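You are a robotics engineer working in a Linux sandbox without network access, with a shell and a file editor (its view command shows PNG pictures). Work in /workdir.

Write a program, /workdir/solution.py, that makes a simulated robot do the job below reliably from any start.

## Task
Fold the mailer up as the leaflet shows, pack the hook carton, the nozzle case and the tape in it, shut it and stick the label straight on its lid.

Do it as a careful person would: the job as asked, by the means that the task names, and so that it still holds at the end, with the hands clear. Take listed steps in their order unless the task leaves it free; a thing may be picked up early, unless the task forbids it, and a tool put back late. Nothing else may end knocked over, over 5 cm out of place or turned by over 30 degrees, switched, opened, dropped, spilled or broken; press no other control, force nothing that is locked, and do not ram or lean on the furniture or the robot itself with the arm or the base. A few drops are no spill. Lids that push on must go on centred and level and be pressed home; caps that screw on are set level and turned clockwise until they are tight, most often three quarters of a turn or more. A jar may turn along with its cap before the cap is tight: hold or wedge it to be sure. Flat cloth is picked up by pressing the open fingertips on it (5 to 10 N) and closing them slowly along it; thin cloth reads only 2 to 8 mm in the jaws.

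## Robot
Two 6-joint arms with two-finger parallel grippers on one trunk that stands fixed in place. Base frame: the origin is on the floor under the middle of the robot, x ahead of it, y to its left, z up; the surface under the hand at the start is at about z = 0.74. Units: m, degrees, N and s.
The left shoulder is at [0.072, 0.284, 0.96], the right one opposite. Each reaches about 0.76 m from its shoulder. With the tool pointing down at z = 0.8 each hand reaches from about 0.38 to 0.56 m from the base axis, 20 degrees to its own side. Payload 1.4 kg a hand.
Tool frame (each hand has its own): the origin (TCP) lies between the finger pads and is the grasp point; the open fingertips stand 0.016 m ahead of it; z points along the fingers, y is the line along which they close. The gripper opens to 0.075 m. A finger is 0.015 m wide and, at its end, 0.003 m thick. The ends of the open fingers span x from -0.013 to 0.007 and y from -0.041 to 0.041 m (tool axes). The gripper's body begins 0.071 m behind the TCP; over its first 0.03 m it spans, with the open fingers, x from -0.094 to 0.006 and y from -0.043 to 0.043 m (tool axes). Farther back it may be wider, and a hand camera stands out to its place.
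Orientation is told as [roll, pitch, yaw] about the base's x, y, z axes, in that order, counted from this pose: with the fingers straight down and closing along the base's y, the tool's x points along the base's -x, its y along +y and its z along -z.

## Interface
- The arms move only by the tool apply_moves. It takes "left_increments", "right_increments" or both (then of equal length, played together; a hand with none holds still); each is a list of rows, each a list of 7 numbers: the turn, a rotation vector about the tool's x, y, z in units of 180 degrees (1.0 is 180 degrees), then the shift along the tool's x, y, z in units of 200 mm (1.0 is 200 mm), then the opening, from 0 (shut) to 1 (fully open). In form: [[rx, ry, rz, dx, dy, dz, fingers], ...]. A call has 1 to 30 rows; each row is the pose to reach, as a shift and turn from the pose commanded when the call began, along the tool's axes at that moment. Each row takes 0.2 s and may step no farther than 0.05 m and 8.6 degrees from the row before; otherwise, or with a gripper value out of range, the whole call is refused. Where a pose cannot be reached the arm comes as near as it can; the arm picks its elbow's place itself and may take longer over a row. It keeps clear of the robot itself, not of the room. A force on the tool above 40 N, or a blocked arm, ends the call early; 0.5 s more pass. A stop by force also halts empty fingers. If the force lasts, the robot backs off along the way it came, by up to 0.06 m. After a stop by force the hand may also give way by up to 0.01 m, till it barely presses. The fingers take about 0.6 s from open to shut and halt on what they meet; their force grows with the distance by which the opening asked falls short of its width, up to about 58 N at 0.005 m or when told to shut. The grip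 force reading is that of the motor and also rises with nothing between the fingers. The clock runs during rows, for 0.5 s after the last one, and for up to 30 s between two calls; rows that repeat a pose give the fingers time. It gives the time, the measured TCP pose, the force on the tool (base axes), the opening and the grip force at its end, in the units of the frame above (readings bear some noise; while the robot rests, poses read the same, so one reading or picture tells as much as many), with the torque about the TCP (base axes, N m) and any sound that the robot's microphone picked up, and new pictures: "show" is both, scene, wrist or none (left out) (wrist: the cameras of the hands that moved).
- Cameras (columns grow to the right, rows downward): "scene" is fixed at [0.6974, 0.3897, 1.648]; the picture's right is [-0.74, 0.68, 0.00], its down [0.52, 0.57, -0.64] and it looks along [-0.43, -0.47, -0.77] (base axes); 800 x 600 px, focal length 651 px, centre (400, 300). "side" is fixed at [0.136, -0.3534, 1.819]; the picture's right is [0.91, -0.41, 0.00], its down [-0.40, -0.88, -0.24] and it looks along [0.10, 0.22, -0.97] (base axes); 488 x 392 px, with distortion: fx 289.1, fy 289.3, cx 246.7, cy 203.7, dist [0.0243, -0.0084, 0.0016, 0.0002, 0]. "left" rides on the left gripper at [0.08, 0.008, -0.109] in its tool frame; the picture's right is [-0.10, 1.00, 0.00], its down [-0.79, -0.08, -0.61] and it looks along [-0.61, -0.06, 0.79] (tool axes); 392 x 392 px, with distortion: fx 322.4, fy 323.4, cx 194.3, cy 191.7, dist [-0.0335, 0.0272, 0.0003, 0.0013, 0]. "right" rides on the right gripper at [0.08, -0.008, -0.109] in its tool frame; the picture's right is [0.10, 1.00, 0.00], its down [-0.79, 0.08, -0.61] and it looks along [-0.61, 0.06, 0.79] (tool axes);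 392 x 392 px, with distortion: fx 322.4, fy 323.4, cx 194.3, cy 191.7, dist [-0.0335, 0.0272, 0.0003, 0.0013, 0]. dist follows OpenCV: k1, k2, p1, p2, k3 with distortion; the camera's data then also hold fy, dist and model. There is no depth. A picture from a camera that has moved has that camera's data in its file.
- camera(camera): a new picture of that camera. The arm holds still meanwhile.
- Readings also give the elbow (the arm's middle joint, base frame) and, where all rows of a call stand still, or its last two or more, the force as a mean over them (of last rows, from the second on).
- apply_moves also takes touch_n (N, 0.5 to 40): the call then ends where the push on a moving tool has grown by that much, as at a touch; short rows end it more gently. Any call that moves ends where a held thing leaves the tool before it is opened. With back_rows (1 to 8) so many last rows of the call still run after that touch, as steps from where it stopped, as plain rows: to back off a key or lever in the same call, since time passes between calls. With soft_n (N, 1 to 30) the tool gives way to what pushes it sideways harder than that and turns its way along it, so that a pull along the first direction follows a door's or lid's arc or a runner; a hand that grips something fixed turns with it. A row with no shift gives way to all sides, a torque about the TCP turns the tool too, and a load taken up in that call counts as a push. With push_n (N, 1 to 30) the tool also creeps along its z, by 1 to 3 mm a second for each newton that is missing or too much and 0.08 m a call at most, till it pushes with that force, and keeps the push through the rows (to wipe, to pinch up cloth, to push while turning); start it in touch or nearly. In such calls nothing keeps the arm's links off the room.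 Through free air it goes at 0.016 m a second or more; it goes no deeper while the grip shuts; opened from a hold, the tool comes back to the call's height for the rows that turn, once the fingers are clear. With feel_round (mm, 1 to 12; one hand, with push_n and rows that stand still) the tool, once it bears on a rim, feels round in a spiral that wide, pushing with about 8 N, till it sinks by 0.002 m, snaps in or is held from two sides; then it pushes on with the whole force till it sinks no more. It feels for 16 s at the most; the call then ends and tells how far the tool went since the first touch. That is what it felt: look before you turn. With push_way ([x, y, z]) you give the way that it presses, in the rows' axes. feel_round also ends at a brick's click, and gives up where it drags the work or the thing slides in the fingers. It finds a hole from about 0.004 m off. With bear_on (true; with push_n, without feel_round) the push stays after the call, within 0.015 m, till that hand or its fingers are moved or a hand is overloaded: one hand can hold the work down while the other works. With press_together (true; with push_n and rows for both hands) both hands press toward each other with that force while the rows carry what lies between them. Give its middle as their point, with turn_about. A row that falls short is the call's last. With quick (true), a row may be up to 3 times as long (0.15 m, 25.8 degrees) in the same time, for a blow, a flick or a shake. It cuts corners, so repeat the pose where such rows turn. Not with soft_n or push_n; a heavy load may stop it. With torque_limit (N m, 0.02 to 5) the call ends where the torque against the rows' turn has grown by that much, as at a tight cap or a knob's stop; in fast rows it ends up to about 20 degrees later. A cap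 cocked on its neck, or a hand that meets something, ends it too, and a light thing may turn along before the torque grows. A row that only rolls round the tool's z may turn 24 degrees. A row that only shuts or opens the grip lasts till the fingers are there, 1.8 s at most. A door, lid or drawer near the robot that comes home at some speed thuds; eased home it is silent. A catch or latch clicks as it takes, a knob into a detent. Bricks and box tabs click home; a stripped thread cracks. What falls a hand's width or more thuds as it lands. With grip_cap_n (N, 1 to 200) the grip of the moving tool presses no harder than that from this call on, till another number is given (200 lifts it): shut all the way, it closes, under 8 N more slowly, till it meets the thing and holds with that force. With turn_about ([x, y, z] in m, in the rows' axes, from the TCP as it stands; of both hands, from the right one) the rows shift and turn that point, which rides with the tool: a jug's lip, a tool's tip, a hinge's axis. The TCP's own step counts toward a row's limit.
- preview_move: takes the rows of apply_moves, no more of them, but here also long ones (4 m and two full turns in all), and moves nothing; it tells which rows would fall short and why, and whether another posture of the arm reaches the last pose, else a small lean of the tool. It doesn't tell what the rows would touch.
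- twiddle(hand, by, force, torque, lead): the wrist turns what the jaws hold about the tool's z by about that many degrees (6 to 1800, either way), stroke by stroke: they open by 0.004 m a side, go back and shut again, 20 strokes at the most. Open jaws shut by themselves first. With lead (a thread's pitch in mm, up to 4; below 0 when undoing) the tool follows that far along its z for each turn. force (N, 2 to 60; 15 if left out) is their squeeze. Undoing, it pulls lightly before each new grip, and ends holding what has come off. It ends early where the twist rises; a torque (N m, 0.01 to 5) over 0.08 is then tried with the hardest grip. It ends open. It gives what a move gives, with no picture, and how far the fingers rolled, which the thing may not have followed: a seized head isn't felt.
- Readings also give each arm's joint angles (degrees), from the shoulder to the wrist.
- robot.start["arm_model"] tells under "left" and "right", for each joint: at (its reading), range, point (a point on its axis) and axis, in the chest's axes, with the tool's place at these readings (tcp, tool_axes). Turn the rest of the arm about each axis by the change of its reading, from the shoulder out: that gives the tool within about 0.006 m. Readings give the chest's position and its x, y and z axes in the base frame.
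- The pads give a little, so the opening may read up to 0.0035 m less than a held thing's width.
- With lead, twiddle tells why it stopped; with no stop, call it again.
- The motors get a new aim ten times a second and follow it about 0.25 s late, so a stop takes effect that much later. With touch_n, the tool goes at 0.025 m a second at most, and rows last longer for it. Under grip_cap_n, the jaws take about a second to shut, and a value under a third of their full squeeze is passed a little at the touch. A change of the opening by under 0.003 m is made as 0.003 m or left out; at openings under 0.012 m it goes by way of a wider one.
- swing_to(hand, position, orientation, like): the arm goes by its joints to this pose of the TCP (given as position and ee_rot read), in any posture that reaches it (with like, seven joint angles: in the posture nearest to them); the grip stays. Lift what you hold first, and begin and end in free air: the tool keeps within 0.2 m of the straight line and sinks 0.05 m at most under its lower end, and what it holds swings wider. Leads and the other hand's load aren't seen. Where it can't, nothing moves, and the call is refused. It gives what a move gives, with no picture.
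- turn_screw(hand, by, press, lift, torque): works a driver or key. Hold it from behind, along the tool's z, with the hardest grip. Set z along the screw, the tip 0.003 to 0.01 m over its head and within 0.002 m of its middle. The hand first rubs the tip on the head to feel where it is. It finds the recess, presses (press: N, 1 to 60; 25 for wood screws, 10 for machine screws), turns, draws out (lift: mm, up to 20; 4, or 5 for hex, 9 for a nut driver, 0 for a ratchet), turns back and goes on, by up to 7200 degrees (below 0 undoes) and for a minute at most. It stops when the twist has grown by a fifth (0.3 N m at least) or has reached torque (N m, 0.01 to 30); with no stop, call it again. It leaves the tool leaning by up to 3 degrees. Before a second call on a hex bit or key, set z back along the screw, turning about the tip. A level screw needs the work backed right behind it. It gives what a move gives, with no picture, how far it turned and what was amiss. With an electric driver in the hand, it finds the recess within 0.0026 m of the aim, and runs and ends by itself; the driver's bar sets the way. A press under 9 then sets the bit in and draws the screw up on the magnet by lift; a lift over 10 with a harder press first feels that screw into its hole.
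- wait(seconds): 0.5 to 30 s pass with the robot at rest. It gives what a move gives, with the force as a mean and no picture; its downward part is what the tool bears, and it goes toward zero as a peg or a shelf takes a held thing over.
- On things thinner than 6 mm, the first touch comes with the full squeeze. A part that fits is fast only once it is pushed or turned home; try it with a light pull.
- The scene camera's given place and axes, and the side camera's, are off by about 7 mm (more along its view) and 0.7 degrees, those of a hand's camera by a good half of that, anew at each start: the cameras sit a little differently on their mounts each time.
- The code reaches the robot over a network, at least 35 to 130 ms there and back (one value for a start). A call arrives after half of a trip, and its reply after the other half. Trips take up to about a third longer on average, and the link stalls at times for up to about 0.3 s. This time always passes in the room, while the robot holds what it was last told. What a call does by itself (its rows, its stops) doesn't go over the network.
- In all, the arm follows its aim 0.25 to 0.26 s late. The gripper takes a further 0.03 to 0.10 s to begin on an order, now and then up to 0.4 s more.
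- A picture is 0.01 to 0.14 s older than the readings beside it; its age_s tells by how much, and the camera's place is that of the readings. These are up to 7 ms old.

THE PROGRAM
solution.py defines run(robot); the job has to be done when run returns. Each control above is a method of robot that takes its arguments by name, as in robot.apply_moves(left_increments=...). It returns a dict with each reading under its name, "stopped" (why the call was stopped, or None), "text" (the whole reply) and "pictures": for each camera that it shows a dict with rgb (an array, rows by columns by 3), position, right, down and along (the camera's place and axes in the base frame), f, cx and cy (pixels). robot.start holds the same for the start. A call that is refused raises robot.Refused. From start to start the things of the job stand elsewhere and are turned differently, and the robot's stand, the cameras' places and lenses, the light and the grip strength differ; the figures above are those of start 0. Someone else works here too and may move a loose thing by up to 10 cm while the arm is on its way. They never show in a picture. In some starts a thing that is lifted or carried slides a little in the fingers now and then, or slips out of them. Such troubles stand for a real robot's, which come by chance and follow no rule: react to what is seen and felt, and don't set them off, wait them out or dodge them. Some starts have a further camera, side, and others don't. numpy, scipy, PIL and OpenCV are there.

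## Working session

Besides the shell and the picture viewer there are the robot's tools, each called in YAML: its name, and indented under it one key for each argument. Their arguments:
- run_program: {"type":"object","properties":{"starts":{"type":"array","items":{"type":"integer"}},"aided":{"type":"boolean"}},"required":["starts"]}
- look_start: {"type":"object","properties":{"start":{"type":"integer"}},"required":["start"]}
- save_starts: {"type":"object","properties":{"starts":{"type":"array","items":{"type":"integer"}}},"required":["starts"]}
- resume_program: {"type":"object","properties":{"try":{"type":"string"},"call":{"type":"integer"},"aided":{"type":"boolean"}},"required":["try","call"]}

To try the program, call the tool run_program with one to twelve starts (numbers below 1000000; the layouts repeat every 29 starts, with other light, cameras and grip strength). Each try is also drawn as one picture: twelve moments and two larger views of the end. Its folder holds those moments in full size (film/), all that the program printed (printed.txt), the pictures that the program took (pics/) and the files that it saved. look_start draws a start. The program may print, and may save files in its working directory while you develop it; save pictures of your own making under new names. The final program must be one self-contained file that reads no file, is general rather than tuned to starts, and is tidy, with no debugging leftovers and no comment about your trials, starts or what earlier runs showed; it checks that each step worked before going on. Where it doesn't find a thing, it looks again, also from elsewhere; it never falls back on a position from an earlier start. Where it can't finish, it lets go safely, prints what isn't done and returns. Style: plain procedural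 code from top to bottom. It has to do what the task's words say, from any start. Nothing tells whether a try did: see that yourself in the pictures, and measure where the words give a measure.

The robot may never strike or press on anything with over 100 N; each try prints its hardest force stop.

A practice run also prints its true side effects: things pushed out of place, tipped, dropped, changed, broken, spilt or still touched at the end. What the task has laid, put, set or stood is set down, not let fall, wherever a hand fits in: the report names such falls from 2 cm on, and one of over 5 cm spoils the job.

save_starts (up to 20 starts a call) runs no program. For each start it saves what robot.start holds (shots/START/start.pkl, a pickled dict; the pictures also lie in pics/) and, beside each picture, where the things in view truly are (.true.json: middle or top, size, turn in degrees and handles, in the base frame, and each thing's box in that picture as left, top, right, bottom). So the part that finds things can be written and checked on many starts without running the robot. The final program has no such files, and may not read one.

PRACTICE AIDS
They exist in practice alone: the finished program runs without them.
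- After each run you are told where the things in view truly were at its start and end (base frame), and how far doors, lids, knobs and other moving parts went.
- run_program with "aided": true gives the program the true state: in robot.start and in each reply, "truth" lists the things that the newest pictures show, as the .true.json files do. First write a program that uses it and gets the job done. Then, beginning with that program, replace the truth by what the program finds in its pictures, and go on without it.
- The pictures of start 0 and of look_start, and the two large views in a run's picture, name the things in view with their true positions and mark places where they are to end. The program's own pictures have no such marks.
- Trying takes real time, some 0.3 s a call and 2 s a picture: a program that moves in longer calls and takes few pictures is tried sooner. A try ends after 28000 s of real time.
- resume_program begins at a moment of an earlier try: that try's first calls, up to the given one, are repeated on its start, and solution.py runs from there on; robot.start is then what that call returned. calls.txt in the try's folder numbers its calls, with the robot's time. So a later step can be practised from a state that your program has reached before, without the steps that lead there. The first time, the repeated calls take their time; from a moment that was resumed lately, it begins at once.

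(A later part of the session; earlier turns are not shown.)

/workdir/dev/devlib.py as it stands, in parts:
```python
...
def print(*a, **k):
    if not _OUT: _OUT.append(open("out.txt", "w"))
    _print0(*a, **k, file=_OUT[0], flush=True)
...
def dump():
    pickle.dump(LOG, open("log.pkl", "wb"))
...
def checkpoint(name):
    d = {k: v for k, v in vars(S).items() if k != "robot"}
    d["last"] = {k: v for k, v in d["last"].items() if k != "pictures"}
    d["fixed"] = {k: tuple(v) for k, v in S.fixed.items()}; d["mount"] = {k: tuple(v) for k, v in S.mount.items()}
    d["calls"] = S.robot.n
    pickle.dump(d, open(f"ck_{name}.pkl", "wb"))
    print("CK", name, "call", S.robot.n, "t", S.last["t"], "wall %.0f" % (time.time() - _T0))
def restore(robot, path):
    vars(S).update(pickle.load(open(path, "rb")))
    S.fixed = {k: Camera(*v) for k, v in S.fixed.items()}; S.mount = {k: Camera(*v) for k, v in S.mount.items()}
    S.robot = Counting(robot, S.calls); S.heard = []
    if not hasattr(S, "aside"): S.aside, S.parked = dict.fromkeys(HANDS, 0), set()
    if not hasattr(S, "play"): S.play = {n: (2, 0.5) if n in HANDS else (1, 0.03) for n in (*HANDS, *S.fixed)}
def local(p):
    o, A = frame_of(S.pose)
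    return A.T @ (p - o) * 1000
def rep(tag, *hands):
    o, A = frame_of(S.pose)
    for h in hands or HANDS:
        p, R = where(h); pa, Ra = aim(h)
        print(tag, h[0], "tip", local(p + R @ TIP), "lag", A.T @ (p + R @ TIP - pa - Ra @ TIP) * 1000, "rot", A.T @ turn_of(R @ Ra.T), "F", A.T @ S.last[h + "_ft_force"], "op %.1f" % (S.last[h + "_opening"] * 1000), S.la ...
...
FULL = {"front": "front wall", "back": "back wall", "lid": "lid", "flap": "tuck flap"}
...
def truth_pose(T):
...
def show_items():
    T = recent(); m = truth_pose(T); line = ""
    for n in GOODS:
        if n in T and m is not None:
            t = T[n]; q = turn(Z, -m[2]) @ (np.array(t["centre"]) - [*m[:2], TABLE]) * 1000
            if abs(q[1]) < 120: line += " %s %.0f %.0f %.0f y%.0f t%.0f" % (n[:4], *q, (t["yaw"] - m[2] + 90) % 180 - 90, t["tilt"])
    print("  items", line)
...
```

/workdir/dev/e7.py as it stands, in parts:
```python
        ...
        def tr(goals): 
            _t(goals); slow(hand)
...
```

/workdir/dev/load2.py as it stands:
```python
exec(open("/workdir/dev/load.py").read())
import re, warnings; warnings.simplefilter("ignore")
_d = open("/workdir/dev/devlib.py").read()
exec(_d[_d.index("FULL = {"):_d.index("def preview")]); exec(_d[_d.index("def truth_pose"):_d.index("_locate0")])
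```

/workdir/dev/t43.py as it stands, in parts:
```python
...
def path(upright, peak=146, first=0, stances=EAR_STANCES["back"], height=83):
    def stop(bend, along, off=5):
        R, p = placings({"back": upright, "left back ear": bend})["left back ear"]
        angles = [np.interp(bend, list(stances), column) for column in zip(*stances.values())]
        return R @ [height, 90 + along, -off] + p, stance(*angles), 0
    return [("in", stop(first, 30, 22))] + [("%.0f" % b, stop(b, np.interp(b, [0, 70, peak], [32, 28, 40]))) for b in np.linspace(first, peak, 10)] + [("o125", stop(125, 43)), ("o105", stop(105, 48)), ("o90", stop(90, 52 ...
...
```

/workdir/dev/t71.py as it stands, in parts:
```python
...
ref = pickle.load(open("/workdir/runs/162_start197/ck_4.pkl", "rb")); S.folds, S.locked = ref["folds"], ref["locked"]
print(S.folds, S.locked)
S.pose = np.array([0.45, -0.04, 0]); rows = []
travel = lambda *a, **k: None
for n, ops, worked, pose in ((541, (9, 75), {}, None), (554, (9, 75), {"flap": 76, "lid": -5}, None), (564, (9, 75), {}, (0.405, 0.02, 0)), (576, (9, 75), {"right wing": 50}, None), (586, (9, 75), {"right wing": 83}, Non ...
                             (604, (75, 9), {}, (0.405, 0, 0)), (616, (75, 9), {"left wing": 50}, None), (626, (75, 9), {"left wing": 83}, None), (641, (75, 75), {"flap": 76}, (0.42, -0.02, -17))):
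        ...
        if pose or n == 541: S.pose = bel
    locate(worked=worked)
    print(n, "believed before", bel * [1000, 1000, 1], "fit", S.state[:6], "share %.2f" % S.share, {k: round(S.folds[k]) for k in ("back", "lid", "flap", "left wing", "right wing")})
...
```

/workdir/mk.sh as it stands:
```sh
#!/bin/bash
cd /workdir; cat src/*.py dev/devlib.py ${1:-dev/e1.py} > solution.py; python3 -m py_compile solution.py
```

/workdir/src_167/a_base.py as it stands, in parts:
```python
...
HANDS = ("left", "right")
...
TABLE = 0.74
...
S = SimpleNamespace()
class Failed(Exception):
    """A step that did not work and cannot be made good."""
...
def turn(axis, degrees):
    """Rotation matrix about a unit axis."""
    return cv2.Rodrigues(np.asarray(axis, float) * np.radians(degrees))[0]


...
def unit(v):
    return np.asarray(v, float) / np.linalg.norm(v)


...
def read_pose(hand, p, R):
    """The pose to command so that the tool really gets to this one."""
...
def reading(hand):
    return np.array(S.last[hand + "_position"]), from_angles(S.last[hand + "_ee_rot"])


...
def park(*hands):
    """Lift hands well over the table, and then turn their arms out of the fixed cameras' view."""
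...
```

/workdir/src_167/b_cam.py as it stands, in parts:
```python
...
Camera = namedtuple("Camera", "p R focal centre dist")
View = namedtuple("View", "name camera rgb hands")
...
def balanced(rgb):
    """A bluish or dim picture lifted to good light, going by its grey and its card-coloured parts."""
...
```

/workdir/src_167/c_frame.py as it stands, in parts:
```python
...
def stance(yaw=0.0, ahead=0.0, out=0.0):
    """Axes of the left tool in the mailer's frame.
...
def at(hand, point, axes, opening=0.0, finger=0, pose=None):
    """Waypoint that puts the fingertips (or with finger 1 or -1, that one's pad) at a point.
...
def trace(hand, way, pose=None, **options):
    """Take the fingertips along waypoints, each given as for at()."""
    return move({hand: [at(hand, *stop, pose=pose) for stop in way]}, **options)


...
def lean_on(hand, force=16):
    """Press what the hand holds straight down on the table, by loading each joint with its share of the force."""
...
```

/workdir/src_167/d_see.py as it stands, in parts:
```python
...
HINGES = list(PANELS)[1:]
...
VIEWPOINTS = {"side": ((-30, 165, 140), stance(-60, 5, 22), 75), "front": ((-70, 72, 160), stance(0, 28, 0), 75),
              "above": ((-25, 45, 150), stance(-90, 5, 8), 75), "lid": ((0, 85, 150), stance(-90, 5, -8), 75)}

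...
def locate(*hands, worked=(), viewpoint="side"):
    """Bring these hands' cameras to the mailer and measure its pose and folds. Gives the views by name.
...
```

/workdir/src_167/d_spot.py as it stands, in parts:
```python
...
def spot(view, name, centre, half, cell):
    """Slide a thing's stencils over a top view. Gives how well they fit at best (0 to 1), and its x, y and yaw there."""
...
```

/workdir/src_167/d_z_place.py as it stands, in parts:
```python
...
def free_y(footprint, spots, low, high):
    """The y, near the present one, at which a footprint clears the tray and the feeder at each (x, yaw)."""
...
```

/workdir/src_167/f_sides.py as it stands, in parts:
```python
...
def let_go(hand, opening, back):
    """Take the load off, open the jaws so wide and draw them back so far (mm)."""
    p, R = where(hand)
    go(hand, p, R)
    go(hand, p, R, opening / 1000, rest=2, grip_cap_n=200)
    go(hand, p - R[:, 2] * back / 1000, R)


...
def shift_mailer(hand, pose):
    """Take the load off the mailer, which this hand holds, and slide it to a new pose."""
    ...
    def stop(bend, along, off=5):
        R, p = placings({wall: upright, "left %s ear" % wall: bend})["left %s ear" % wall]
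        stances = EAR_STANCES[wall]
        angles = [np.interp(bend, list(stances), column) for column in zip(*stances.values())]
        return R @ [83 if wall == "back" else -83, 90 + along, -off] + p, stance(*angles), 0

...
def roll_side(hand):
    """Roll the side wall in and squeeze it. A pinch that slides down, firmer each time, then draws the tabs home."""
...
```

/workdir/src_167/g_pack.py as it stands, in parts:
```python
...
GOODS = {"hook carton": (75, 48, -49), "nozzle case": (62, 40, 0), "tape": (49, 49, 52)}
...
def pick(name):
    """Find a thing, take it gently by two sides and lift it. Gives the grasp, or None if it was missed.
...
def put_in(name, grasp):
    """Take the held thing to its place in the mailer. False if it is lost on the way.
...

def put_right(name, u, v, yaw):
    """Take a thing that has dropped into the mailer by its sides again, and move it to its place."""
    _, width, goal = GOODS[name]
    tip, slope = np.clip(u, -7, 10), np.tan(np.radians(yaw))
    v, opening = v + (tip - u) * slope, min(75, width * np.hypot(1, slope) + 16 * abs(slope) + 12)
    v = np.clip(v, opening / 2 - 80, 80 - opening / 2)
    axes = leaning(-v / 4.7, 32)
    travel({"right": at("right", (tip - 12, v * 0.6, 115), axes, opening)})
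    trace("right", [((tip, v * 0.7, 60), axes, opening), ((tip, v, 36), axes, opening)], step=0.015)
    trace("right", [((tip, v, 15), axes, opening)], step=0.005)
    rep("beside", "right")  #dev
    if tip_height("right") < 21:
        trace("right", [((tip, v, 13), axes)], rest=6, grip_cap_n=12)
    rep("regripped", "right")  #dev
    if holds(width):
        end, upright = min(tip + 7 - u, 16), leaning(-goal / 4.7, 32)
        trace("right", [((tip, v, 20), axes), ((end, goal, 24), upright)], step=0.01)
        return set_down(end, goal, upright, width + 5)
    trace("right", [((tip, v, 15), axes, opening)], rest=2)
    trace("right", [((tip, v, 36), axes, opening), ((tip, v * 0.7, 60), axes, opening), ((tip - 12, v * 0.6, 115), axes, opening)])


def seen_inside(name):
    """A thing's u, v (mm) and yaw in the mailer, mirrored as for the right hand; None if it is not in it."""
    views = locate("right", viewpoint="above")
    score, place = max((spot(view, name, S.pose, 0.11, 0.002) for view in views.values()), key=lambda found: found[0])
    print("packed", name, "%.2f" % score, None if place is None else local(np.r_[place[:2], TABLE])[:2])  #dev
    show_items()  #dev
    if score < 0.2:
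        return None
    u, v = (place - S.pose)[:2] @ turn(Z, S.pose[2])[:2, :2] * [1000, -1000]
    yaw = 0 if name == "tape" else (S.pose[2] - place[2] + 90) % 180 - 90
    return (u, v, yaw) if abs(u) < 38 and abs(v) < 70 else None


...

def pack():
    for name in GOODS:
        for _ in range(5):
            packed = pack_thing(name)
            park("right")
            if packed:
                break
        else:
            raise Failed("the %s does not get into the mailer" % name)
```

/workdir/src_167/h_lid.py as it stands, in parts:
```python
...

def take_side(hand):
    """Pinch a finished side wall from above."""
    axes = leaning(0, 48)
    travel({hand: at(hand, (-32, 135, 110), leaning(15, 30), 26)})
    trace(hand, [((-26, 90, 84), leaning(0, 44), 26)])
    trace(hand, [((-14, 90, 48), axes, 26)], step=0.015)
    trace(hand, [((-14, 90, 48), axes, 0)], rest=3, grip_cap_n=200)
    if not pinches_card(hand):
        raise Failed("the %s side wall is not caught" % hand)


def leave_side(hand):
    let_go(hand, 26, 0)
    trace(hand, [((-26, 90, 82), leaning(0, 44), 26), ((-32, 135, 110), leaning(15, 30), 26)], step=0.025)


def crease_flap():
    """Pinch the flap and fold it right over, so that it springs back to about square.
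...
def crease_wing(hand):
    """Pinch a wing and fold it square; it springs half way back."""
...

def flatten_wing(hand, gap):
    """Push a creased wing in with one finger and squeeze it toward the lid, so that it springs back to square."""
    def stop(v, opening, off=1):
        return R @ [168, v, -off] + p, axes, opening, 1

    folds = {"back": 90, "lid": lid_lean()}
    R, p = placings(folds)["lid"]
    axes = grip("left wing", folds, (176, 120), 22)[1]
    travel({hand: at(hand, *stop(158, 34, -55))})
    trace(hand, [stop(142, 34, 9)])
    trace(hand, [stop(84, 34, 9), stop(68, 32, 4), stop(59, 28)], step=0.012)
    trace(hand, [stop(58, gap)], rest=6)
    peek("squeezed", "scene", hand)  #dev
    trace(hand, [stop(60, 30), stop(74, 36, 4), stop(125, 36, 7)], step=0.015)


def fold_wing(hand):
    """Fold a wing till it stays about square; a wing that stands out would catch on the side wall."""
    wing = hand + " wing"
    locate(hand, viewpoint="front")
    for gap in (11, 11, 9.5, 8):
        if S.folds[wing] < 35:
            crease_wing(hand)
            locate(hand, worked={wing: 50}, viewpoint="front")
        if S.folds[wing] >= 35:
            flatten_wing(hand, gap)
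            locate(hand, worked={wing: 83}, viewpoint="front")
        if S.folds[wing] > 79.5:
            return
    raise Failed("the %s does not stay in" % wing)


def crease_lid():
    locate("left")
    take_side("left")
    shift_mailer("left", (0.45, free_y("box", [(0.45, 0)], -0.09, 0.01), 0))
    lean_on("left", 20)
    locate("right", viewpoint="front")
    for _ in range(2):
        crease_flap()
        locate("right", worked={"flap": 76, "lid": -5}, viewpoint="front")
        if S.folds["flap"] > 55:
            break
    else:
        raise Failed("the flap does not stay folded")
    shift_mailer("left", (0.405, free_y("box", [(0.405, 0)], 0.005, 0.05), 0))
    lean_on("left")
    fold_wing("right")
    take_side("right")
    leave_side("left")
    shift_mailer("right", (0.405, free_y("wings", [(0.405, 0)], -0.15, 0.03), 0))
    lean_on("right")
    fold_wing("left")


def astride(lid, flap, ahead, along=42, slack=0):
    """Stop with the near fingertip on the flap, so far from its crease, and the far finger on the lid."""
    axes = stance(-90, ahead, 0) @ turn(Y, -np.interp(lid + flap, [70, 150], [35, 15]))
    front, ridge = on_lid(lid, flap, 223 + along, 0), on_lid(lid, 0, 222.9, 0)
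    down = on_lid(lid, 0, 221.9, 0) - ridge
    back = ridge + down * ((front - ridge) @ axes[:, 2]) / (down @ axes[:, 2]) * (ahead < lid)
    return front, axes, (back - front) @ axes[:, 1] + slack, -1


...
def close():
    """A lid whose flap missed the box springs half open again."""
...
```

```bash
cd /workdir && cat > dev/t73.py <<'E'
exec(open("/workdir/dev/load2.py").read())
for run in sorted(glob.glob("/workdir/runs/16[12]_*")):
    try: L = pickle.load(open(run + "/log.pkl", "rb"))
    except Exception: continue
    groups = []
    for e in L:
        if "fit" in e and e["tag"].split(":")[0] in ("crease_lid", "fold_wing", "close"):
            if groups and groups[-1][0]["fit"] is e["fit"]: groups[-1].append(e)
            else: groups.append([e])
    goods, walls = [], []
    for g in groups[:-1]:
        T = {t["name"]: t for e in g for t in e["truth"] or []}
        S.folds = dict(zip(HINGES, g[0]["fit"][6:])); m = truth_pose(T)
        walls.append([T.get("mailer %s wall" % k, {}).get("now", np.nan) for k in ("front", "back")])
        goods.append([(turn(Z, -m[2]) @ (np.array(T[n]["centre"]) - [*m[:2], TABLE]) * 1000)[0] if n in T and m is not None else np.nan for n in GOODS])
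    if goods: print(run[-3:], "tape", " ".join("%3.0f" % x for x in np.array(goods)[:, 2]), "| nozzle", " ".join("%3.0f" % x for x in np.array(goods)[:, 1]), np.nanmin(walls, 0), np.nanmax(walls, 0))
E
python dev/t73.py; sed -n 170,215p src/f_sides.py; cat src/d_spot.py
```

```text
186 tape  -2  -2  -2  -2  -2  -2  -2  -2  -2  -1 | nozzle   5   5   5   5   5   5   5   5   5   3 [89.1 89. ] [89.6 91. ]
187 tape   3   2   1   2   1   1   1   2   2   1 | nozzle   3   2   2   2   2   2   2   2   3  -2 [89.2 89.2] [89.6 90.9]
188 tape   7   3   4   3   3   3   4   3   4   4 | nozzle  10   3   3   3   3   3   3   3   3   3 [89.2 89.4] [89.6 90.8]
189 tape   1   2   2   2   2   2   3   3   3   1 | nozzle   8   8   8   8   8   8   9   9   9   2 [89.2 89.2] [89.6 90.9]
190 tape   4   3   3   4   3   3   3   4   3   3 | nozzle   9   7   7   8   7   7   7   8   8   7 [89.1 89.1] [89.6 90.9]
191 tape  11   5   5   5   5   5   4   6   5   5 | nozzle  13   6   6   6   7   7   6   7   6   7 [89.2 89.1] [89.6 90.9]
192 tape   5  -0   1   2   2   2   1   1   2   1 | nozzle   8   5   6   7   6   6   6   6   6   6 [89.1 89.1] [89.6 90.9]
193 tape   8   8   9   9   9   9   9   9   8   9 | nozzle   7   8   8   8   8   8   8   8   8   8 [89.1 89.1] [89.5 90.9]
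194 tape   5   1   1   1   1   0   1   2   1   1 | nozzle   7   3   3   4   4   4   4   4   4   3 [89.3 89.7] [89.6 91. ]
195 tape   7   4   3   4   4   3   3   4   3   3 | nozzle   4   1   1   1   1   1   0   1   1  -3 [89.2 89.1] [89.6 90.9]
210 tape  -0   0  -1   0   0   1   0   0  -0   2 | nozzle   2   4   3   4   3   3   3   3   3   3 [88.4 89.1] [89.5 90.9]
196 tape  10   2   1   2   3   3   3   3   2   2 | nozzle   2  -5  -5  -4  -5  -4  -5  -4  -5  -4 [89.1 89. ] [89.6 90.9]
197 tape   6   1   0   1   0   0   1   0   1   1 | nozzle   7   3   2   2   2   3   3   2   3   2 [89.1 89.1] [89.6 90.9]
198 tape   6   6   6   7   7   6   7   7   7   6 | nozzle   7   8   8   7   8   7   7   8   8   7 [89.2 89.2] [89.6 91. ]
200 tape   5   1   1   1   1   1   1   1   1  -0 | nozzle  10   6   7   6   6   7   6   6   6   2 [89.1 89.1] [89.6 90.9]
201 tape  10   7   7   6   6   6   7   7   7   7 | nozzle  11   6   5   6   5   5   6   6   5   6 [89.3 90.2] [89.6 90.9]
203 tape   6   3   3   3   3   2   3   2   2   2 | nozzle   6   3   4   3   3   3   4   3   3   2 [89.1 89.1] [89.6 90.9]
204 tape   4   1   0   0   1   0   0   0  -0   0 | nozzle   6   3   2   2   3   2   3   3   2   1 [89.1 89.1] [89.6 90.8]
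207 tape   7   2   3   2   2   2   2   2   2   2 | nozzle   7   3   3   3   4   3   3   4   3   3 [89. 89.] [89.6 90.9]
210 tape  -5  -4  -4  -4  -4  -4  -4  -5  -4  -5 | nozzle   6   6   6   5   6   6   6   6   6   5 [89.1 89.1] [89.6 90.8]
213 tape -14 -19 -19 -19 -18 -18 -17 -18 -19 -19 | nozzle   5   0   0   0   1   1   1   0   1  -2 [89.2 89.1] [89.6 91. ]
                 face(90, 60, 34, 18, 28), face(90, 80, 34, -4, 28)], step=0.02)
    trace(hand, [((-10, v, 77), leaning(-8, 28), opening, -1) for v, opening in np.linspace((57, 10), (41, 70), 7)], rest=1)
    trace(hand, [((-10, 43, 58), leaning(0, 28), 68, -1)], step=0.008)
    rep("astride", hand)  #dev
    return lag(hand)[1] < 8


def roll_side(hand):
    """Roll the side wall in and squeeze it. A pinch that slides down, firmer each time, then draws the tabs home."""
    axes = leaning(0, 28)
    for _ in range(3):
        if straddle_side(hand):
            break
        trace(hand, [((-10, 110, 130), axes, 68)])
        locate(hand, worked={hand + " outer": 40, hand + " top": 55, hand + " inner": 5})
    else:
        raise Failed("the %s side wall does not stay up" % hand)
    S.heard.clear()
    trace(hand, [((-10, 49, 43), axes, 56, -1)], step=0.008)
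    trace(hand, [((-8, v, z), axes, opening, -1) for v, z, opening in ((59, 31, 42), (73, 22, 26))], step=0.008)
    for u, z, pinch in ((-8, 24, 12), (0, 18, 14), (-12, 22, 19), (0, 22, 24), (-8, 22, 26)):
        trace(hand, [((u, 90, z), axes, 0)], rest=3, grip_cap_n=200)
        rep("squeezed", hand)  #dev
        if pinches_card(hand):
            trace(hand, [((u, 90, z - 2), axes, 0)], rest=3, grip_cap_n=pinch)
            trace(hand, [((u, 90, 2), axes, 0)], step=0.004)
        if "click" in S.heard:
            locked = {hand + " " + panel: angle for panel, angle in LOCKED_SIDE.items()}
            S.folds.update(locked, front=89.5, back=89)
            return S.locked.update(locked)
        trace(hand, [((u, 86, 26), axes, 30)], step=0.008)
    raise Failed("the %s side wall does not lock" % hand)


def hold_side(hand):
    """Pinch the finished side wall, the hand leaning well back out of the other one's way."""
    axes = leaning(0, 44)
    trace(hand, [((-5, 90, 20), leaning(0, 28), 24)], rest=2, grip_cap_n=200)
    trace(hand, [((8, 90, 22), axes, 24)])
    trace(hand, [((8, 90, 22), axes, 0)], rest=3)
    lean_on(hand)


def prepare_side(hand):
    """Fold both ears of a side in and take its wall off the table, while the other hand holds the front wall."""
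    locate(hand, worked={"front": 81})


# ---------------------------------------------------------------- seeing the other things

def patch(u0, u1, v0, v1):
    return np.array([(u0, v0), (u1, v0), (u1, v1), (u0, v1)], float)


def disc(radius):
    return radius * np.array([turn(Z, angle)[:2, 0] for angle in range(0, 360, 15)])


FEEDER = 75  # height of the label on it, mm
LABEL = patch(-45.5, 45.5, -50, 50)
# For each thing the height of its top (mm), the yaws to try, and for each shade the patches that it covers or shuns.
LOOKS = {
    "label": (FEEDER, range(-60, 61, 3), {"white": [(LABEL * 1.25, -1), (LABEL, 1)],
                                          "dark": [(patch(-15, 95, -58, 58), 1), (LABEL, 0)]}),
    "hook carton": (20, range(0, 360, 5), {"green": [(patch(-44, 44, 3, 30), -0.5), (patch(-37.5, 37.5, 8, 24), 1)],
                                           "white": [(patch(-37.5, 37.5, -24, 8), 1)]}),
    "nozzle case": (20, range(0, 180, 5), {"blue": [(patch(-31, 31, -20, 20), 1), (patch(-25, 25, -14, 14), -1)],
                                           "white": [(patch(-25, 25, -14, 14), 1)]}),
    "tape": (20, [0], {"yellow": [(disc(40), -0.3), (disc(24.5), 1), (disc(15), -1)]})}
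# The arm's heading inward and the hand's yaw and lean for looking round; each view has a part behind the fingers.
LOOK_ROUND = [(-15, 0, 25), (-15, 0, 0), (15, 0, 15), (45, 0, 0), (0, -90, 0), (-30, -90, 25), (-30, -60, 15),
              (-30, -90, 0), (-30, 60, 0)]


def shades(rgb, seen):
    """How far each spot of a top view has each shade, from 0 to 1."""
    (r, g, b), least = rgb.transpose(2, 0, 1), rgb.min(-1)
    ramps = {"green": 7 * (g - np.maximum(r, 1.2 * b)) / (g + 20) - 0.4,
             "blue": 7 * (b - r) / (b + 20) - 1.7,
             "yellow": np.minimum(7 * (g - b - 0.7 * np.abs(r - g)) / (g + 20) - 1.4, g / 60 - 1.2),
             "white": 2 * least / (np.percentile(least[seen], 99.8) + 1) - 0.8,
             "dark": 4 - 5 * rgb.mean(-1) / (np.percentile(rgb[seen], 60) + 1)}
    return {shade: np.float32(np.clip(ramp, 0, 1) * seen) for shade, ramp in ramps.items()}


def spot(view, name, centre, half, cell):
    """Slide a thing's stencils over a top view. Gives how well they fit at best (0 to 1), and its x, y and yaw there."""
    height, yaws, stencils = LOOKS[name]
    masked = np.dstack([view.rgb, np.uint8(~robot_mask(view)) * 255])
    top, _ = top_view(view._replace(rgb=masked), centre, TABLE + height / 1000, half, cell)
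    seen, best = top[..., 3] > 250, (0, None)
    if seen.sum() < 100:
        return best
    shade = shades(top[..., :3], seen)
    for yaw in yaws:
        score = 1
        for colour, patches in stencils.items():
            middle = int(max(np.linalg.norm(outline, axis=1).max() for outline, _ in patches) / 1000 / cell) + 2
            stencil = np.zeros((8 * middle + 4,) * 2, np.float32)
            for outline, weight in patches:
                corners = (outline @ turn(Z, yaw)[:2, :2].T / 1000 / cell + middle) * 4 + 1.5
                cv2.fillPoly(stencil, [np.int32(corners[:, ::-1] * 16)], weight, shift=4)
            stencil = cv2.resize(stencil, None, fx=0.25, fy=0.25, interpolation=cv2.INTER_AREA)
            cover = cv2.filter2D(shade[colour], -1, stencil / stencil[stencil > 0].sum(), borderType=cv2.BORDER_CONSTANT)
            score = score * np.maximum(cover, 0) ** (1 / len(stencils))
        if score.max() > best[0]:
            index = np.array(np.unravel_index(score.argmax(), score.shape))
            best = (score.max(), np.r_[centre[:2] + (index - len(score) // 2) * cell, yaw])
    return best


def search(name, views=None):
    """Rough x, y and yaw of a thing, from the fixed cameras or else from a hand that looks round."""
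    hand, cell, enough = ("left", 0.005, 0.65) if name == "label" else ("right", 0.003, 0.5)
    s = SIGN[hand]
    for sight in [None] + LOOK_ROUND:
        if sight:
            R = turn(Z, -s * sight[0])
            travel({hand: ([0.06, 0.3 * s, 1.0] + 0.25 * R[:, 0], R @ stance(s * sight[1], sight[2]), JAW)})
            views = [look(camera) for camera in (hand, *S.fixed)]
        views = views or [look(camera) for camera in S.fixed]
        score, pose = max((spot(view, name, np.array([0.58, 0.27 * s]), 0.42, cell) for view in views),
                          key=lambda found: found[0])
        print("search", name, "%.2f" % score)  #dev
        if score > enough:
            if sight:
                park(hand)
            return pose
    raise Failed("the %s is not found" % name)


def fit_label(view, pose, height, held=False):
    """Put the label's edges on those in the picture; of a held label, which slopes, only its far part.

    Gives its x, y and yaw, the height of its far edge (mm) and the share of the edges that was found.
    """
    marks = np.array([(u, 50 * s, 0, 0, s, 0) for u in np.arange(-9 if held else -42, 44, 3) for s in (1, -1)] +
                     [(u, v, 0, np.sign(u), 0, 0) for u in (-45.5, 45.5)[held:] for v in range(-46, 47, 3)])
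    white = cv2.GaussianBlur(np.float32(view.rgb).min(-1), (0, 0), 0.7)
    white[robot_mask(view)] = np.nan
    guess, x = np.r_[pose[:2] * 1000, height + TABLE * 1000, pose[2]], np.zeros(5)

    def pixels(x, out, aside=0):
        points = marks[:, None, :3] + out[..., None] * marks[:, None, 3:] + aside * np.cross(marks[:, None, 3:], Z)
        points[..., 2] = held * (10 + x[4]) * (45.5 - points[..., 0]) / 100
        return project(view.camera, (points @ turn(Z, guess[3] + x[3]).T + guess[:3] + x[:3]) / 1000)

    for span in (30, 16, 8, 4, 3)[not held:]:
        offsets = np.arange(-span - 1, span + 6.01, 0.5)
        line = cv2.remap(white, np.float32(pixels(x, offsets)), None, cv2.INTER_LINEAR, borderValue=np.nan)
        drop = np.nan_to_num(line[:, :-14] - np.max([line[:, 4:-10], line[:, 9:-5], line[:, 14:]], 0))
        shift, strength = peak(drop / np.nanmax(np.append(line, 1)), offsets[2:-12])
        use = strength > 0.15
        if use.sum() < 15:
            return pose, height, 0
        found = pixels(x, shift[:, None])
        along = pixels(x, shift[:, None], 1) - found
        across = along[..., ::-1] * [1, -1] / np.linalg.norm(along, axis=-1, keepdims=True)

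        def misses(x):
            return ((pixels(x, np.zeros(1)) - found) * across).sum((1, 2))[use]

        firm = 0.002 * span ** 2
        x = robust_steps(misses, x, np.diag([0.002, 0.002, firm * (1 + 20 * held), 0.01, firm / 2]), span / 4)[0]
    state = guess + x[:4]
    S.slope = x[4]  #dev
    return np.r_[state[:2] / 1000, state[3]], state[2] - TABLE * 1000, (np.abs(misses(x)) < 1).sum() / len(marks)
```

```bash
cd /workdir && sed -n 215,300p src/f_sides.py; nproc; uptime
```

```text
    locate(hand, worked={"front": 81})
    for wall in ("back", "front"):
        ear = "%s %s ear" % (hand, wall)
        for peak in (146, 154, 160):
            fold_ear(hand, wall, peak)
            locate(hand, worked={ear: 79, "back": 65})
            if S.folds[ear] > 67:
                break
        else:
            raise Failed("the %s does not stay in" % ear)
    for push in (14, 18, 11, 21):
        raise_side(hand, push)
        locate(hand, worked={hand + " outer": 43, hand + " top": 6})
        if S.folds[hand + " outer"] > 25:
            return
    raise Failed("the %s side wall does not come up" % hand)


def prepare_sides():
    tilt_front_wall("left", 82)
    shift_mailer("left", (S.home, free_y("right side", [(S.home, 0)], -0.09, 0.12), 0))
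    lean_on("left")
    prepare_side("right")
    park("right")
    shift_mailer("left", (S.home, free_y("left side", [(S.home, 0)], -0.15, 0.06), 0))
    locate("right")
    take_front_wall("right")
    let_go("left", 45, 70)
    lean_on("right")
    prepare_side("left")


def lock_sides():
    tilt_front_wall("right", 87)
    locate("left", worked={"front": 87})
    pinch_ears("left")
    let_go("right", 45, 70)
    locate("right", worked={"front": 88})
    roll_side("right")
    hold_side("right")
    let_go("left", 28, 80)
    locate("left")
    roll_side("left")
    let_go("left", 30, 80)
    park("left")
    shift_mailer("right", (0.39, free_y("packing", [(0.39, 0)], -0.01, 0.035), 0))
    let_go("right", 30, 80)
    locate("right")
    park("right")
2
 16:35:37 up  4:56,  0 users,  load average: 0.08, 0.04, 0.02
```

```bash
cd /workdir && cat > /tmp/ed.py <<'E'
import sys; sys.path.insert(0,'dev'); from sub import sub
sub('f_sides.py', '''    roll_side("left")
    let_go("left", 30, 80)
''', '''    roll_side("left")
    S.folds["back"] = 90
    S.locked |= {"front", "back"}
    let_go("left", 30, 80)
''')
sub('d_see.py', '''"lid": ((0, 85, 150), stance(-90, 5, -8), 75)}''', '''"lid": ((0, 85, 150), stance(-90, 5, -8), 75),
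              "past flap": ((-55, 40, 150), stance(-90, 12, 6), 75)}''')
sub('h_lid.py', '''def take_side(hand):''', '''def see_lid(hand, worked=()):
    """Measure the standing lid, which may have bent along with the fold that was worked on."""
    locate(hand, worked={"lid": S.folds["lid"], **dict(worked)}, viewpoint="front")


def take_side(hand):''')
sub('h_lid.py', '''def flatten_wing(hand, gap):''', '''def flatten_wing(hand, wide, gap):''')
sub('h_lid.py', '''    travel({hand: at(hand, *stop(158, 34, -55))})
    trace(hand, [stop(142, 34, 9)])
    trace(hand, [stop(84, 34, 9), stop(68, 32, 4), stop(59, 28)], step=0.012)
''', '''    travel({hand: at(hand, *stop(158, 34, -55))})
    trace(hand, [stop(142, 34, 9)])
    trace(hand, [stop(108, 34, 9), stop(84, wide, 9), stop(68, wide - 2, 4), stop(59, 28)], step=0.012)
''')
s = open('src/h_lid.py').read()
a, b = s.index("def fold_wing"), s.index("def astride")
s = s[:a] + '''def fold_wing(hand):
    """Fold a wing till it stays about square; a wing that stands out would catch on the side wall."""
    wing = hand + " wing"
    see_lid(hand)
    for wide, gap in ((34, 11), (42, 11), (46, 9.5), (38, 8)):
        if S.folds[wing] < 35:
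            crease_wing(hand)
            see_lid(hand, {wing: 40})
        if 35 <= S.folds[wing] < 79.5:
            flatten_wing(hand, wide, gap)
            see_lid(hand, {wing: 68})
    if S.folds[wing] < 79.5:
        raise Failed("the %s does not stay in" % wing)


def fold_flap():
    """The left hand holds the mailer meanwhile."""
    shift_mailer("left", (0.45, free_y("box", [(0.45, 0)], -0.09, 0.01), 0))
    lean_on("left", 20)
    see_lid("right")
    for _ in range(2):
        crease_flap()
        see_lid("right", {"flap": 76, "lid": -5})
        if S.folds["flap"] > 55:
            return
    raise Failed("the flap does not stay folded")


def crease_lid():
    """Fold the flap and both wings, and leave the mailer where the right hand can shut it."""
    for _ in range(3):
        locate("left")
        take_side("left")
        if S.folds["flap"] < 55:
            fold_flap()
        shift_mailer("left", (0.405, free_y("box", [(0.405, 0)], 0.005, 0.05), 0))
        lean_on("left")
        fold_wing("right")
        take_side("right")
        leave_side("left")
        shift_mailer("right", (0.405, free_y("wings", [(0.405, 0)], -0.15, 0.03), 0))
        lean_on("right")
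        fold_wing("left")
        park("left")
        shift_mailer("right", (0.42, np.clip(S.pose[1], -0.08, -0.02), -17))
        leave_side("right")
        see_lid("right", {hinge: S.folds[hinge] for hinge in ("flap", "left wing", "right wing")})
        if min(S.folds["left wing"], S.folds["right wing"]) > 72:
            return
    raise Failed("the wings do not stay in")


''' + s[b:]
s = s.replace('''    park("left")
    shift_mailer("right", (0.42, np.clip(S.pose[1], -0.08, -0.02), -17))
    leave_side("right")
    for _ in range(3):
        locate("right", worked={"flap": 76}, viewpoint="front")
''', '''    clear_for_lid()
    for _ in range(3):
        see_lid("right", {"flap": 76})
''')
open('src/h_lid.py', 'w').write(s)

sub('g_pack.py', '''def put_right(name, u, v, yaw):
    """Take a thing that has dropped into the mailer by its sides again, and move it to its place."""
    _, width, goal = GOODS[name]
''', '''def draw_tape(u, v):
    """Put the shut fingertips into the core of the tape in the mailer, and draw it to its place."""
    goal, first, last = np.array([-4, GOODS["tape"][2] - 2]), stance(-90, max(5, 17 + 0.45 * u), 15), stance(-90, 19, 15)
    end = goal + 10 * unit(goal - [u, v])
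    travel({"right": at("right", (u - 20, v + 20, 115), first)})
    trace("right", [(np.array([u, v, 15]) - back * first[:, 2], first) for back in (60, 20)], step=0.015)
    trace("right", [((u, v, 15), first)], step=0.005)
    rep("in core", "right")  #dev
    trace("right", [((*end, 15), last)], step=0.005, swing=3)
    rep("drawn", "right")  #dev
    trace("right", [(np.r_[goal, 16] - back * last[:, 2], last) for back in (0, 110)], step=0.015)


def put_right(name, u, v, yaw):
    """Move a thing that lies amiss in the mailer to its place, taking it by its sides again."""
    if name == "tape":
        return draw_tape(u, v)
    _, width, goal = GOODS[name]
''')
s = open('src/g_pack.py').read()
a, b = s.index("def seen_inside"), s.index("def pack():")
s = s[:a] + '''def seen_inside(name, views, enough=0.2):
    """A thing's u, v (mm) and yaw in the mailer, mirrored as for the right hand; None if it is not seen in it."""
    score, place = max((spot(view, name, S.pose, 0.11, 0.002) for view in views.values()), key=lambda found: found[0])
    print("packed", name, "%.2f" % score, None if place is None else local(np.r_[place[:2], TABLE])[:2])  #dev
    show_items()  #dev
    if score < enough:
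        return None
    u, v = (place - S.pose)[:2] @ turn(Z, S.pose[2])[:2, :2] * [1000, -1000]
    yaw = 0 if name == "tape" else (S.pose[2] - place[2] + 90) % 180 - 90
    return (u, v, yaw) if abs(u) < 38 and abs(v) < 70 else None


def in_the_way(name, u, v, yaw, more_to_come=False):
    """Whether a thing would hinder the flap, a wing or the next thing, and lies so that it can be taken again."""
    length, _, goal = GOODS[name]
    return abs(yaw) < 40 and (u - length / 2 < -45 or abs(v) > 57 or more_to_come and abs(v - goal) > 11)


def pack_thing(name):
    """Tells whether it got in."""
    grasp = pick(name)
    if not grasp:
        return False
    brought = put_in(name, grasp)
    place = seen_inside(name, locate("right", viewpoint="above"))
    for _ in range(2):
        if place and in_the_way(name, *place, more_to_come=name != "tape"):
            put_right(name, *place)
            place = seen_inside(name, locate("right", viewpoint="above"))
    return brought or place is not None


def clear_for_lid():
    """Put back what has got into the way of the flap or a wing since it was packed."""
    for _ in range(3):
        views = locate("right", viewpoint="past flap")
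        places = [(name, seen_inside(name, views, 0.4)) for name in GOODS]
        strays = [(name, *place) for name, place in places if place and in_the_way(name, *place)]
        if not strays:
            return
        for stray in strays:
            put_right(*stray)


''' + s[b:]
open('src/g_pack.py', 'w').write(s)
E
python /tmp/ed.py; ./rel.sh
cat > dev/t74.py <<'E'
exec(open("/workdir/dev/load2.py").read())
runs = sorted(glob.glob("/workdir/runs/16[12]_*"))[int(sys.argv[1])::2]
for run in runs:
    try: L = pickle.load(open(run + "/log.pkl", "rb")); ck = pickle.load(open(run + "/ck_4.pkl", "rb"))
    except Exception: continue
    vars(S).update(ck); S.fixed = {k: Camera(*v) for k, v in S.fixed.items()}
    S.locked |= {"front", "back"}; S.folds.update(front=89.5, back=90)
    groups = []
    for e in L:
        if "fit" in e and e["tag"].split(":")[0] in ("crease_lid", "fold_wing", "close"):
            if groups and groups[-1][0]["fit"] is e["fit"]: groups[-1].append(e)
            else: groups.append([e])
    line = []
    for g in groups[2:10]:
        T = {t["name"]: t for e in g for t in e["truth"] or []}; tr = lambda k: T.get("mailer " + FULL[k], {}).get("now", np.nan)
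        w = {k: {83: 68, 50: 40}.get(v, v) for k, v in g[0]["worked"].items()}
        if g[0]["tag"].startswith("close"): w = {k: S.folds[k] for k in ("flap", "left wing", "right wing")}
        if not w: continue
        D = {e["name"]: View(e["name"], Camera(*e["cam"]), balanced(e["rgb"]), e["hands"]) for e in g}; look = D.get
        S.pose = g[0]["pose"]; old = dict(zip(HINGES, g[0]["fit"][6:]))
        locate(worked={"lid": S.folds["lid"], **w})
        line.append("L%.0f/%.0f " % (S.folds["lid"], tr("lid")) + " ".join("%.0f(%.0f)/%.0f" % (S.folds[k], old[k], tr(k)) for k in w if "wing" in k))
    print(run[-3:], " | ".join(line), flush=True)
E
(OMP_NUM_THREADS=1 python dev/t74.py 0 > /tmp/o0 & OMP_NUM_THREADS=1 python dev/t74.py 1 > /tmp/o1; wait); cat /tmp/o0 /tmp/o1
sed -i 's/^print(S.folds, S.locked)/S.locked |= {"front", "back"}; S.folds.update(front=89.5, back=90)/; s/wing": 83/wing": 68/g; s/locate(worked=worked)/locate(worked={"lid": S.folds["lid"], **worked})/' dev/t71.py; python dev/t71.py | tail -4
```

```text
186 L-10/-13  | L-12/-12 47(48)/50 | L-13/-14 87(87)/84 | L-12/-12 48(49)/nan | L-12/nan 93(92)/88 | L-13/-14 88(89)/88 86(86)/84
188 L-7/-8  | L-7/nan 51(51)/49 | L-9/nan 84(84)/82 | L-9/nan 51(51)/50 | L-9/-10 88(88)/88 | L-9/-10 87(88)/87 85(85)/82
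190 L-11/-12  | L-12/-11 51(51)/50 | L-12/-12 87(87)/86 | L-11/-11 50(51)/50 | L-12/-13 85(85)/84 | L-12/-13 87(86)/84 87(87)/86
192 L-10/-12  | L-11/-11 51(51)/50 | L-11/-11 82(83)/80 | L-10/-10 50(50)/50 | L-10/-11 86(86)/85 | L-11/-11 85(85)/85 82(82)/80
194 L-8/-10  | L-9/-9 50(50)/50 | L-9/-10 88(88)/86 | L-9/-9 50(51)/50 | L-10/-11 90(90)/88 | L-10/-11 88(89)/88 95(88)/86
196 L-7/-7  | L-7/nan 49(50)/50 | L-6/-7 84(85)/83 | L-7/-8 51(51)/50 | L-6/-8 89(89)/88 | L-7/-8 87(87)/87 85(85)/83
198 L-8/-10  | L-9/-9 50(51)/50 | L-10/-10 68(86)/86 | L-10/-10 50(50)/50 | L-10/-10 88(89)/87 | L-10/-10 86(87)/87 87(87)/86
200 L-7/-8  | L-7/-7 50(50)/50 | L-6/-8 94(86)/86 | L-6/nan 49(50)/50 | L-7/-7 86(92)/86 | L-7/-7 84(89)/86 93(87)/85
204 L-9/-11  | L-10/-10 50(51)/50 | L-11/-11 86(86)/84 | L-12/-10 50(51)/50 | L-13/-13 87(87)/85 | L-13/-13 85(87)/84 86(86)/84
210 L-4/-5  | L-4/nan 50(50)/49 | L-3/nan 86(88)/84 | L-4/nan 49(50)/50 | L-5/nan 87(93)/85 | L-5/-6 86(88)/85 86(86)/84
187 L-5/-6  | L-4/-6 49(49)/50 | L-6/-7 86(86)/84 | L-7/nan 50(52)/50 | L-9/-8 87(87)/86 | L-9/-8 86(86)/85 86(86)/84
189 L-7/-9  | L-8/-8 50(50)/50 | L-10/-10 86(86)/85 | L-12/-10 52(53)/50 | L-13/-12 91(92)/89 | L-12/-12 90(90)/88 85(85)/84
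191 L-8/-8  | L-8/-8 50(51)/50 | L-9/-9 93(89)/86 | L-7/-8 50(50)/50 | L-8/-9 87(87)/87 | L-8/-9 87(87)/87 88(88)/86
193 L-10/-11  | L-11/-11 49(49)/49 | L-11/-12 81(82)/80 | L-15/-14 49(49)/48 | L-15/nan 85(86)/82 | L-15/-15 82(82)/82 82(81)/80
195 L-8/-9  | L-8/-9 50(51)/50 | L-8/-9 85(85)/83 | L-7/-8 51(51)/50 | L-8/-10 87(87)/86 | L-8/-10 86(86)/85 85(85)/83
210 L-5/-6  | L-6/-8 49(50)/49 | L-5/-6 87(87)/86 | L-7/nan 49(49)/49 | L-6/nan 81(82)/80 | L-6/-7 82(82)/80 88(88)/86
197 L-8/-9  | L-8/nan 50(50)/50 | L-9/-9 82(82)/81 | L-8/-9 50(51)/50 | L-9/-10 86(86)/85 | L-10/-10 85(86)/85 82(82)/80
201 L-6/-9  | L-6/-8 49(50)/50 | L-6/-8 86(87)/85 | L-7/-8 52(52)/51 | L-7/nan 86(87)/85 | L-8/-8 86(86)/85 87(87)/85
203 L-6/-9  | L-6/nan 50(51)/50 | L-6/-8 82(83)/80 | L-9/nan 51(51)/50 | L-10/-10 91(92)/87 | L-10/-10 88(88)/87 82(82)/80
207 L-10/-10  | L-11/-10 51(51)/50 | L-13/-13 94(95)/86 | L-12/-12 51(51)/50 | L-13/-14 90(90)/88 | L-14/-13 88(89)/88 94(89)/86
213 L-6/-7  | L-7/nan 50(50)/50 | L-7/nan 87(88)/86 | L-7/nan 50(50)/50 | L-5/nan 89(89)/88 | L-5/-7 89(90)/87 88(88)/85
604 believed before [403.8   8.3  -0.2] fit [428.6   3.7   0.4   2.1  -0.7  -0.5] share 0.95 {'back': 90, 'lid': -19, 'flap': 76, 'left wing': 0, 'right wing': 85}
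616 believed before [428.5   2.5  -0.6] fit [429.4   3.1   0.6   1.9  -0.6  -0.1] share 0.97 {'back': 90, 'lid': -20, 'flap': 79, 'left wing': 50, 'right wing': 85}
626 believed before [429.5   1.7  -0.7] fit [426.8   1.9   0.3   1.5   0.3   0.1] share 0.96 {'back': 90, 'lid': -3, 'flap': 80, 'left wing': 50, 'right wing': 86}
641 believed before [422.4 -24.1 -17.5] fit [449.4 -33.1   0.2   0.5  -0.3 -17.7] share 0.77 {'back': 90, 'lid': -5, 'flap': 79, 'left wing': 49, 'right wing': 86}
```

```bash
cd /workdir && sed -i 's/wing": 68/wing": 82/g' dev/t71.py; python dev/t71.py | tail -2; sed -i 's/{wing: 68}/{wing: 82}/; s/{wing: 40}/{wing: 45}/' src/h_lid.py
cat > dev/e7.py <<'E'
def stray_tape(u, v, tu, tv):
    goal, first, last = np.array([tu, tv]), stance(-90, 19, 15), stance(-90, 3, 15)
    end = goal + 11 * unit(goal - [u, v])
    travel({"right": at("right", (u - 35, v + 20, 115), first)})
    trace("right", [(np.array([u, v, 15]) - back * first[:, 2], first) for back in (60, 20, 0)], step=0.01)
    trace("right", [((*end, 15), last)], step=0.005, swing=3)
    trace("right", [(np.r_[goal, 16] - back * last[:, 2], last) for back in (0, 110)], step=0.015)
def run(robot):
    restore(robot, "/workdir/runs/168_start214/ck_1.pkl")
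    ref = pickle.load(open("/workdir/runs/162_start197/ck_4.pkl", "rb")); S.folds, S.locked = ref["folds"], ref["locked"] | {"front", "back"}
    S.last = robot.wait(seconds=0.5); S.parked = set()
    S.command = {h: reading(h) for h in HANDS}; S.opening = {"left": 0.075, "right": 0}
    S.pose = np.array([0.4284, 0.0038, -0.5])
    S.command["left"] = read_pose("left", *at("left", *VIEWPOINTS["front"])[:2])
    S.folds.update({"flap": 77, "lid": -18, "left wing": 50, "right wing": 85, "front": 89.5, "back": 90})
    try:
        fold_wing("left")
        park("left")
        S.last = robot.apply_moves(right_increments=[[0, 0, 0, 0, 0, 0, 0.35]] * 3); S.opening["right"] = 0.026
        for _ in range(2): S.last = robot.apply_moves(right_increments=[[0, 0, 0, 0, 0, -0.1 * k, 0.35] for k in (1, 2)])
        S.command["right"] = reading("right")
        locate("right", viewpoint="front"); take_side("right")
        shift_mailer("right", (0.42, np.clip(S.pose[1], -0.08, -0.02), -17))
        leave_side("right")
        see_lid("right", {hinge: S.folds[hinge] for hinge in ("flap", "left wing", "right wing")})
        checkpoint("a")
        u, v, _ = seen_inside("tape", locate("right", viewpoint="past flap"))
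        stray_tape(u, v, -28, 56)
        clear_for_lid()
        for name in ("nozzle case", "hook carton"):
            put_right(name, *seen_inside(name, locate("right", viewpoint="past flap")))
        close()
    except Failed as e: print("FAILED", e)
    finally: dump()
E
./mk.sh dev/e7.py
```

```text
wide search, share 0.71
641 believed before [422.4 -24.1 -17.5] fit [452.  -33.7   0.2   0.1   0.1 -17.7] share 0.99 {'back': 90, 'lid': -4, 'flap': 79, 'left wing': 54, 'right wing': 85}
```

resume_program:
  try: "167_start214"
  call: 585
  aided: true

```text
start 214: the program ran to its end; ended at 1000 s after 238 calls; force stops 1, the hardest at 44 N; side effects: none; picture: runs/170_start214/film.png
truly, at the start (base frame, m): mailer middle [0.293, 0.022, 0.741], turned -94.0 degrees; hook carton middle [0.491, -0.251, 0.752], turned -42.0 degrees; mailer inside top [0.297, 0.022, 0.743], turned -94.0 degrees; nozzle case middle [0.433, -0.307, 0.752], turned -52.0 degrees; tape middle [0.376, -0.363, 0.752], turned 134.0 degrees; label middle [0.305, 0.425, 0.815], turned -92.0 degrees; mailer right inner wall middle [0.278, -0.174, 0.741], turned to 0.0 degrees (shut 90.0, open 0.0); mailer right wall top middle [0.281, -0.139, 0.741], turned to 0.0 degrees (shut 90.0, open 0.0); mailer front wall middle [0.207, 0.029, 0.741], turned to 0.0 degrees (shut 90.0, open 0.0); mailer left front ear middle [0.217, 0.142, 0.741], turned to -0.0 degrees (shut 90.0, open 0.0); mailer left outer wall middle [0.303, 0.148, 0.741], turned to -0.0 degrees (shut 90.0, open 0.0); mailer right outer wall middle [0.283, -0.103, 0.741], turned to -0.0 degrees (shut 90.0, open 0.0); mailer right back ear middle [0.369, -0.098, 0.741], turned to 0.0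 degrees (shut 90.0, open 0.0); order tray middle [0.433, -0.307, 0.746], turned -46.0 degrees; mailer left wall top middle [0.306, 0.184, 0.741], turned to 0.0 degrees (shut 90.0, open 0.0); mailer back wall middle [0.38, 0.016, 0.741], turned to -0.0 degrees (shut 90.0, open 0.0)
truly, at the end (base frame, m): mailer middle [0.245, 0.002, 0.741], turned -101.0 degrees; hook carton middle [0.241, 0.057, 0.751], turned -12.0 degrees; mailer inside top [0.249, 0.002, 0.743], turned -101.0 degrees; nozzle case middle [0.224, 0.005, 0.751], turned -11.0 degrees; tape middle [0.205, -0.05, 0.751], turned 154.0 degrees; label middle [0.305, 0.425, 0.815], turned -92.0 degrees; mailer right lid wing middle [0.256, -0.09, 0.858], turned to 74.3 degrees (shut 90.0, open 0.0); mailer right wall top middle [0.227, -0.086, 0.806], turned to 93.8 degrees (shut 90.0, open 0.0); mailer right outer wall middle [0.226, -0.089, 0.774], turned to 89.6 degrees (shut 90.0, open 0.0); mailer right inner wall middle [0.228, -0.082, 0.774], turned to 85.6 degrees (shut 90.0, open 0.0); mailer tuck flap middle [0.266, -0.002, 0.909], turned to 91.6 degrees (shut 90.0, open 0.0); mailer lid middle [0.296, -0.008, 0.859], turned to 1.8 degrees (shut 90.0, open 0.0); mailer front wall middle [0.192, 0.013, 0.774], turned to 89.9 degrees (shut 90.0, open 0.0); label feeder middle [0.343, 0.424, 0.777], turned -92.0 degrees; mailer back wall middle [0.298, -0.008, 0.774], turned to 90.0 degrees (shut 90.0, open 0.0); mailer left lid wing middle [0.29, 0.08, 0.858], turned to 82.1 degrees (shut 90.0, open 0.0)
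truly, parts that move: mailer right inner wall turns from 90 (shut) to 0 (open) degrees: 0 at the start, 0 to 97.6 on the way, 85.6 at the end; mailer right wall top turns from 90 (shut) to 0 (open) degrees: 0 at the start, 0 to 95.9 on the way, 93.8 at the end; mailer front wall turns from 90 (shut) to 0 (open) degrees: 0 at the start, 0 to 89.9 on the way, 89.9 at the end; mailer left front ear turns from 90 (shut) to 0 (open) degrees: -0 at the start, -0 to 89.5 on the way, 89.5 at the end; mailer left outer wall turns from 90 (shut) to 0 (open) degrees: -0 at the start, -0 to 89.6 on the way, 89.6 at the end; mailer right outer wall turns from 90 (shut) to 0 (open) degrees: -0 at the start, -0 to 90.3 on the way, 89.6 at the end; mailer right back ear turns from 90 (shut) to 0 (open) degrees: 0 at the start, 0 to 0 on the way, 0 at the end; mailer left wall top turns from 90 (shut) to 0 (open) degrees: 0 at the start, 0 to 82.8 on the way, 82.8 at the end
```

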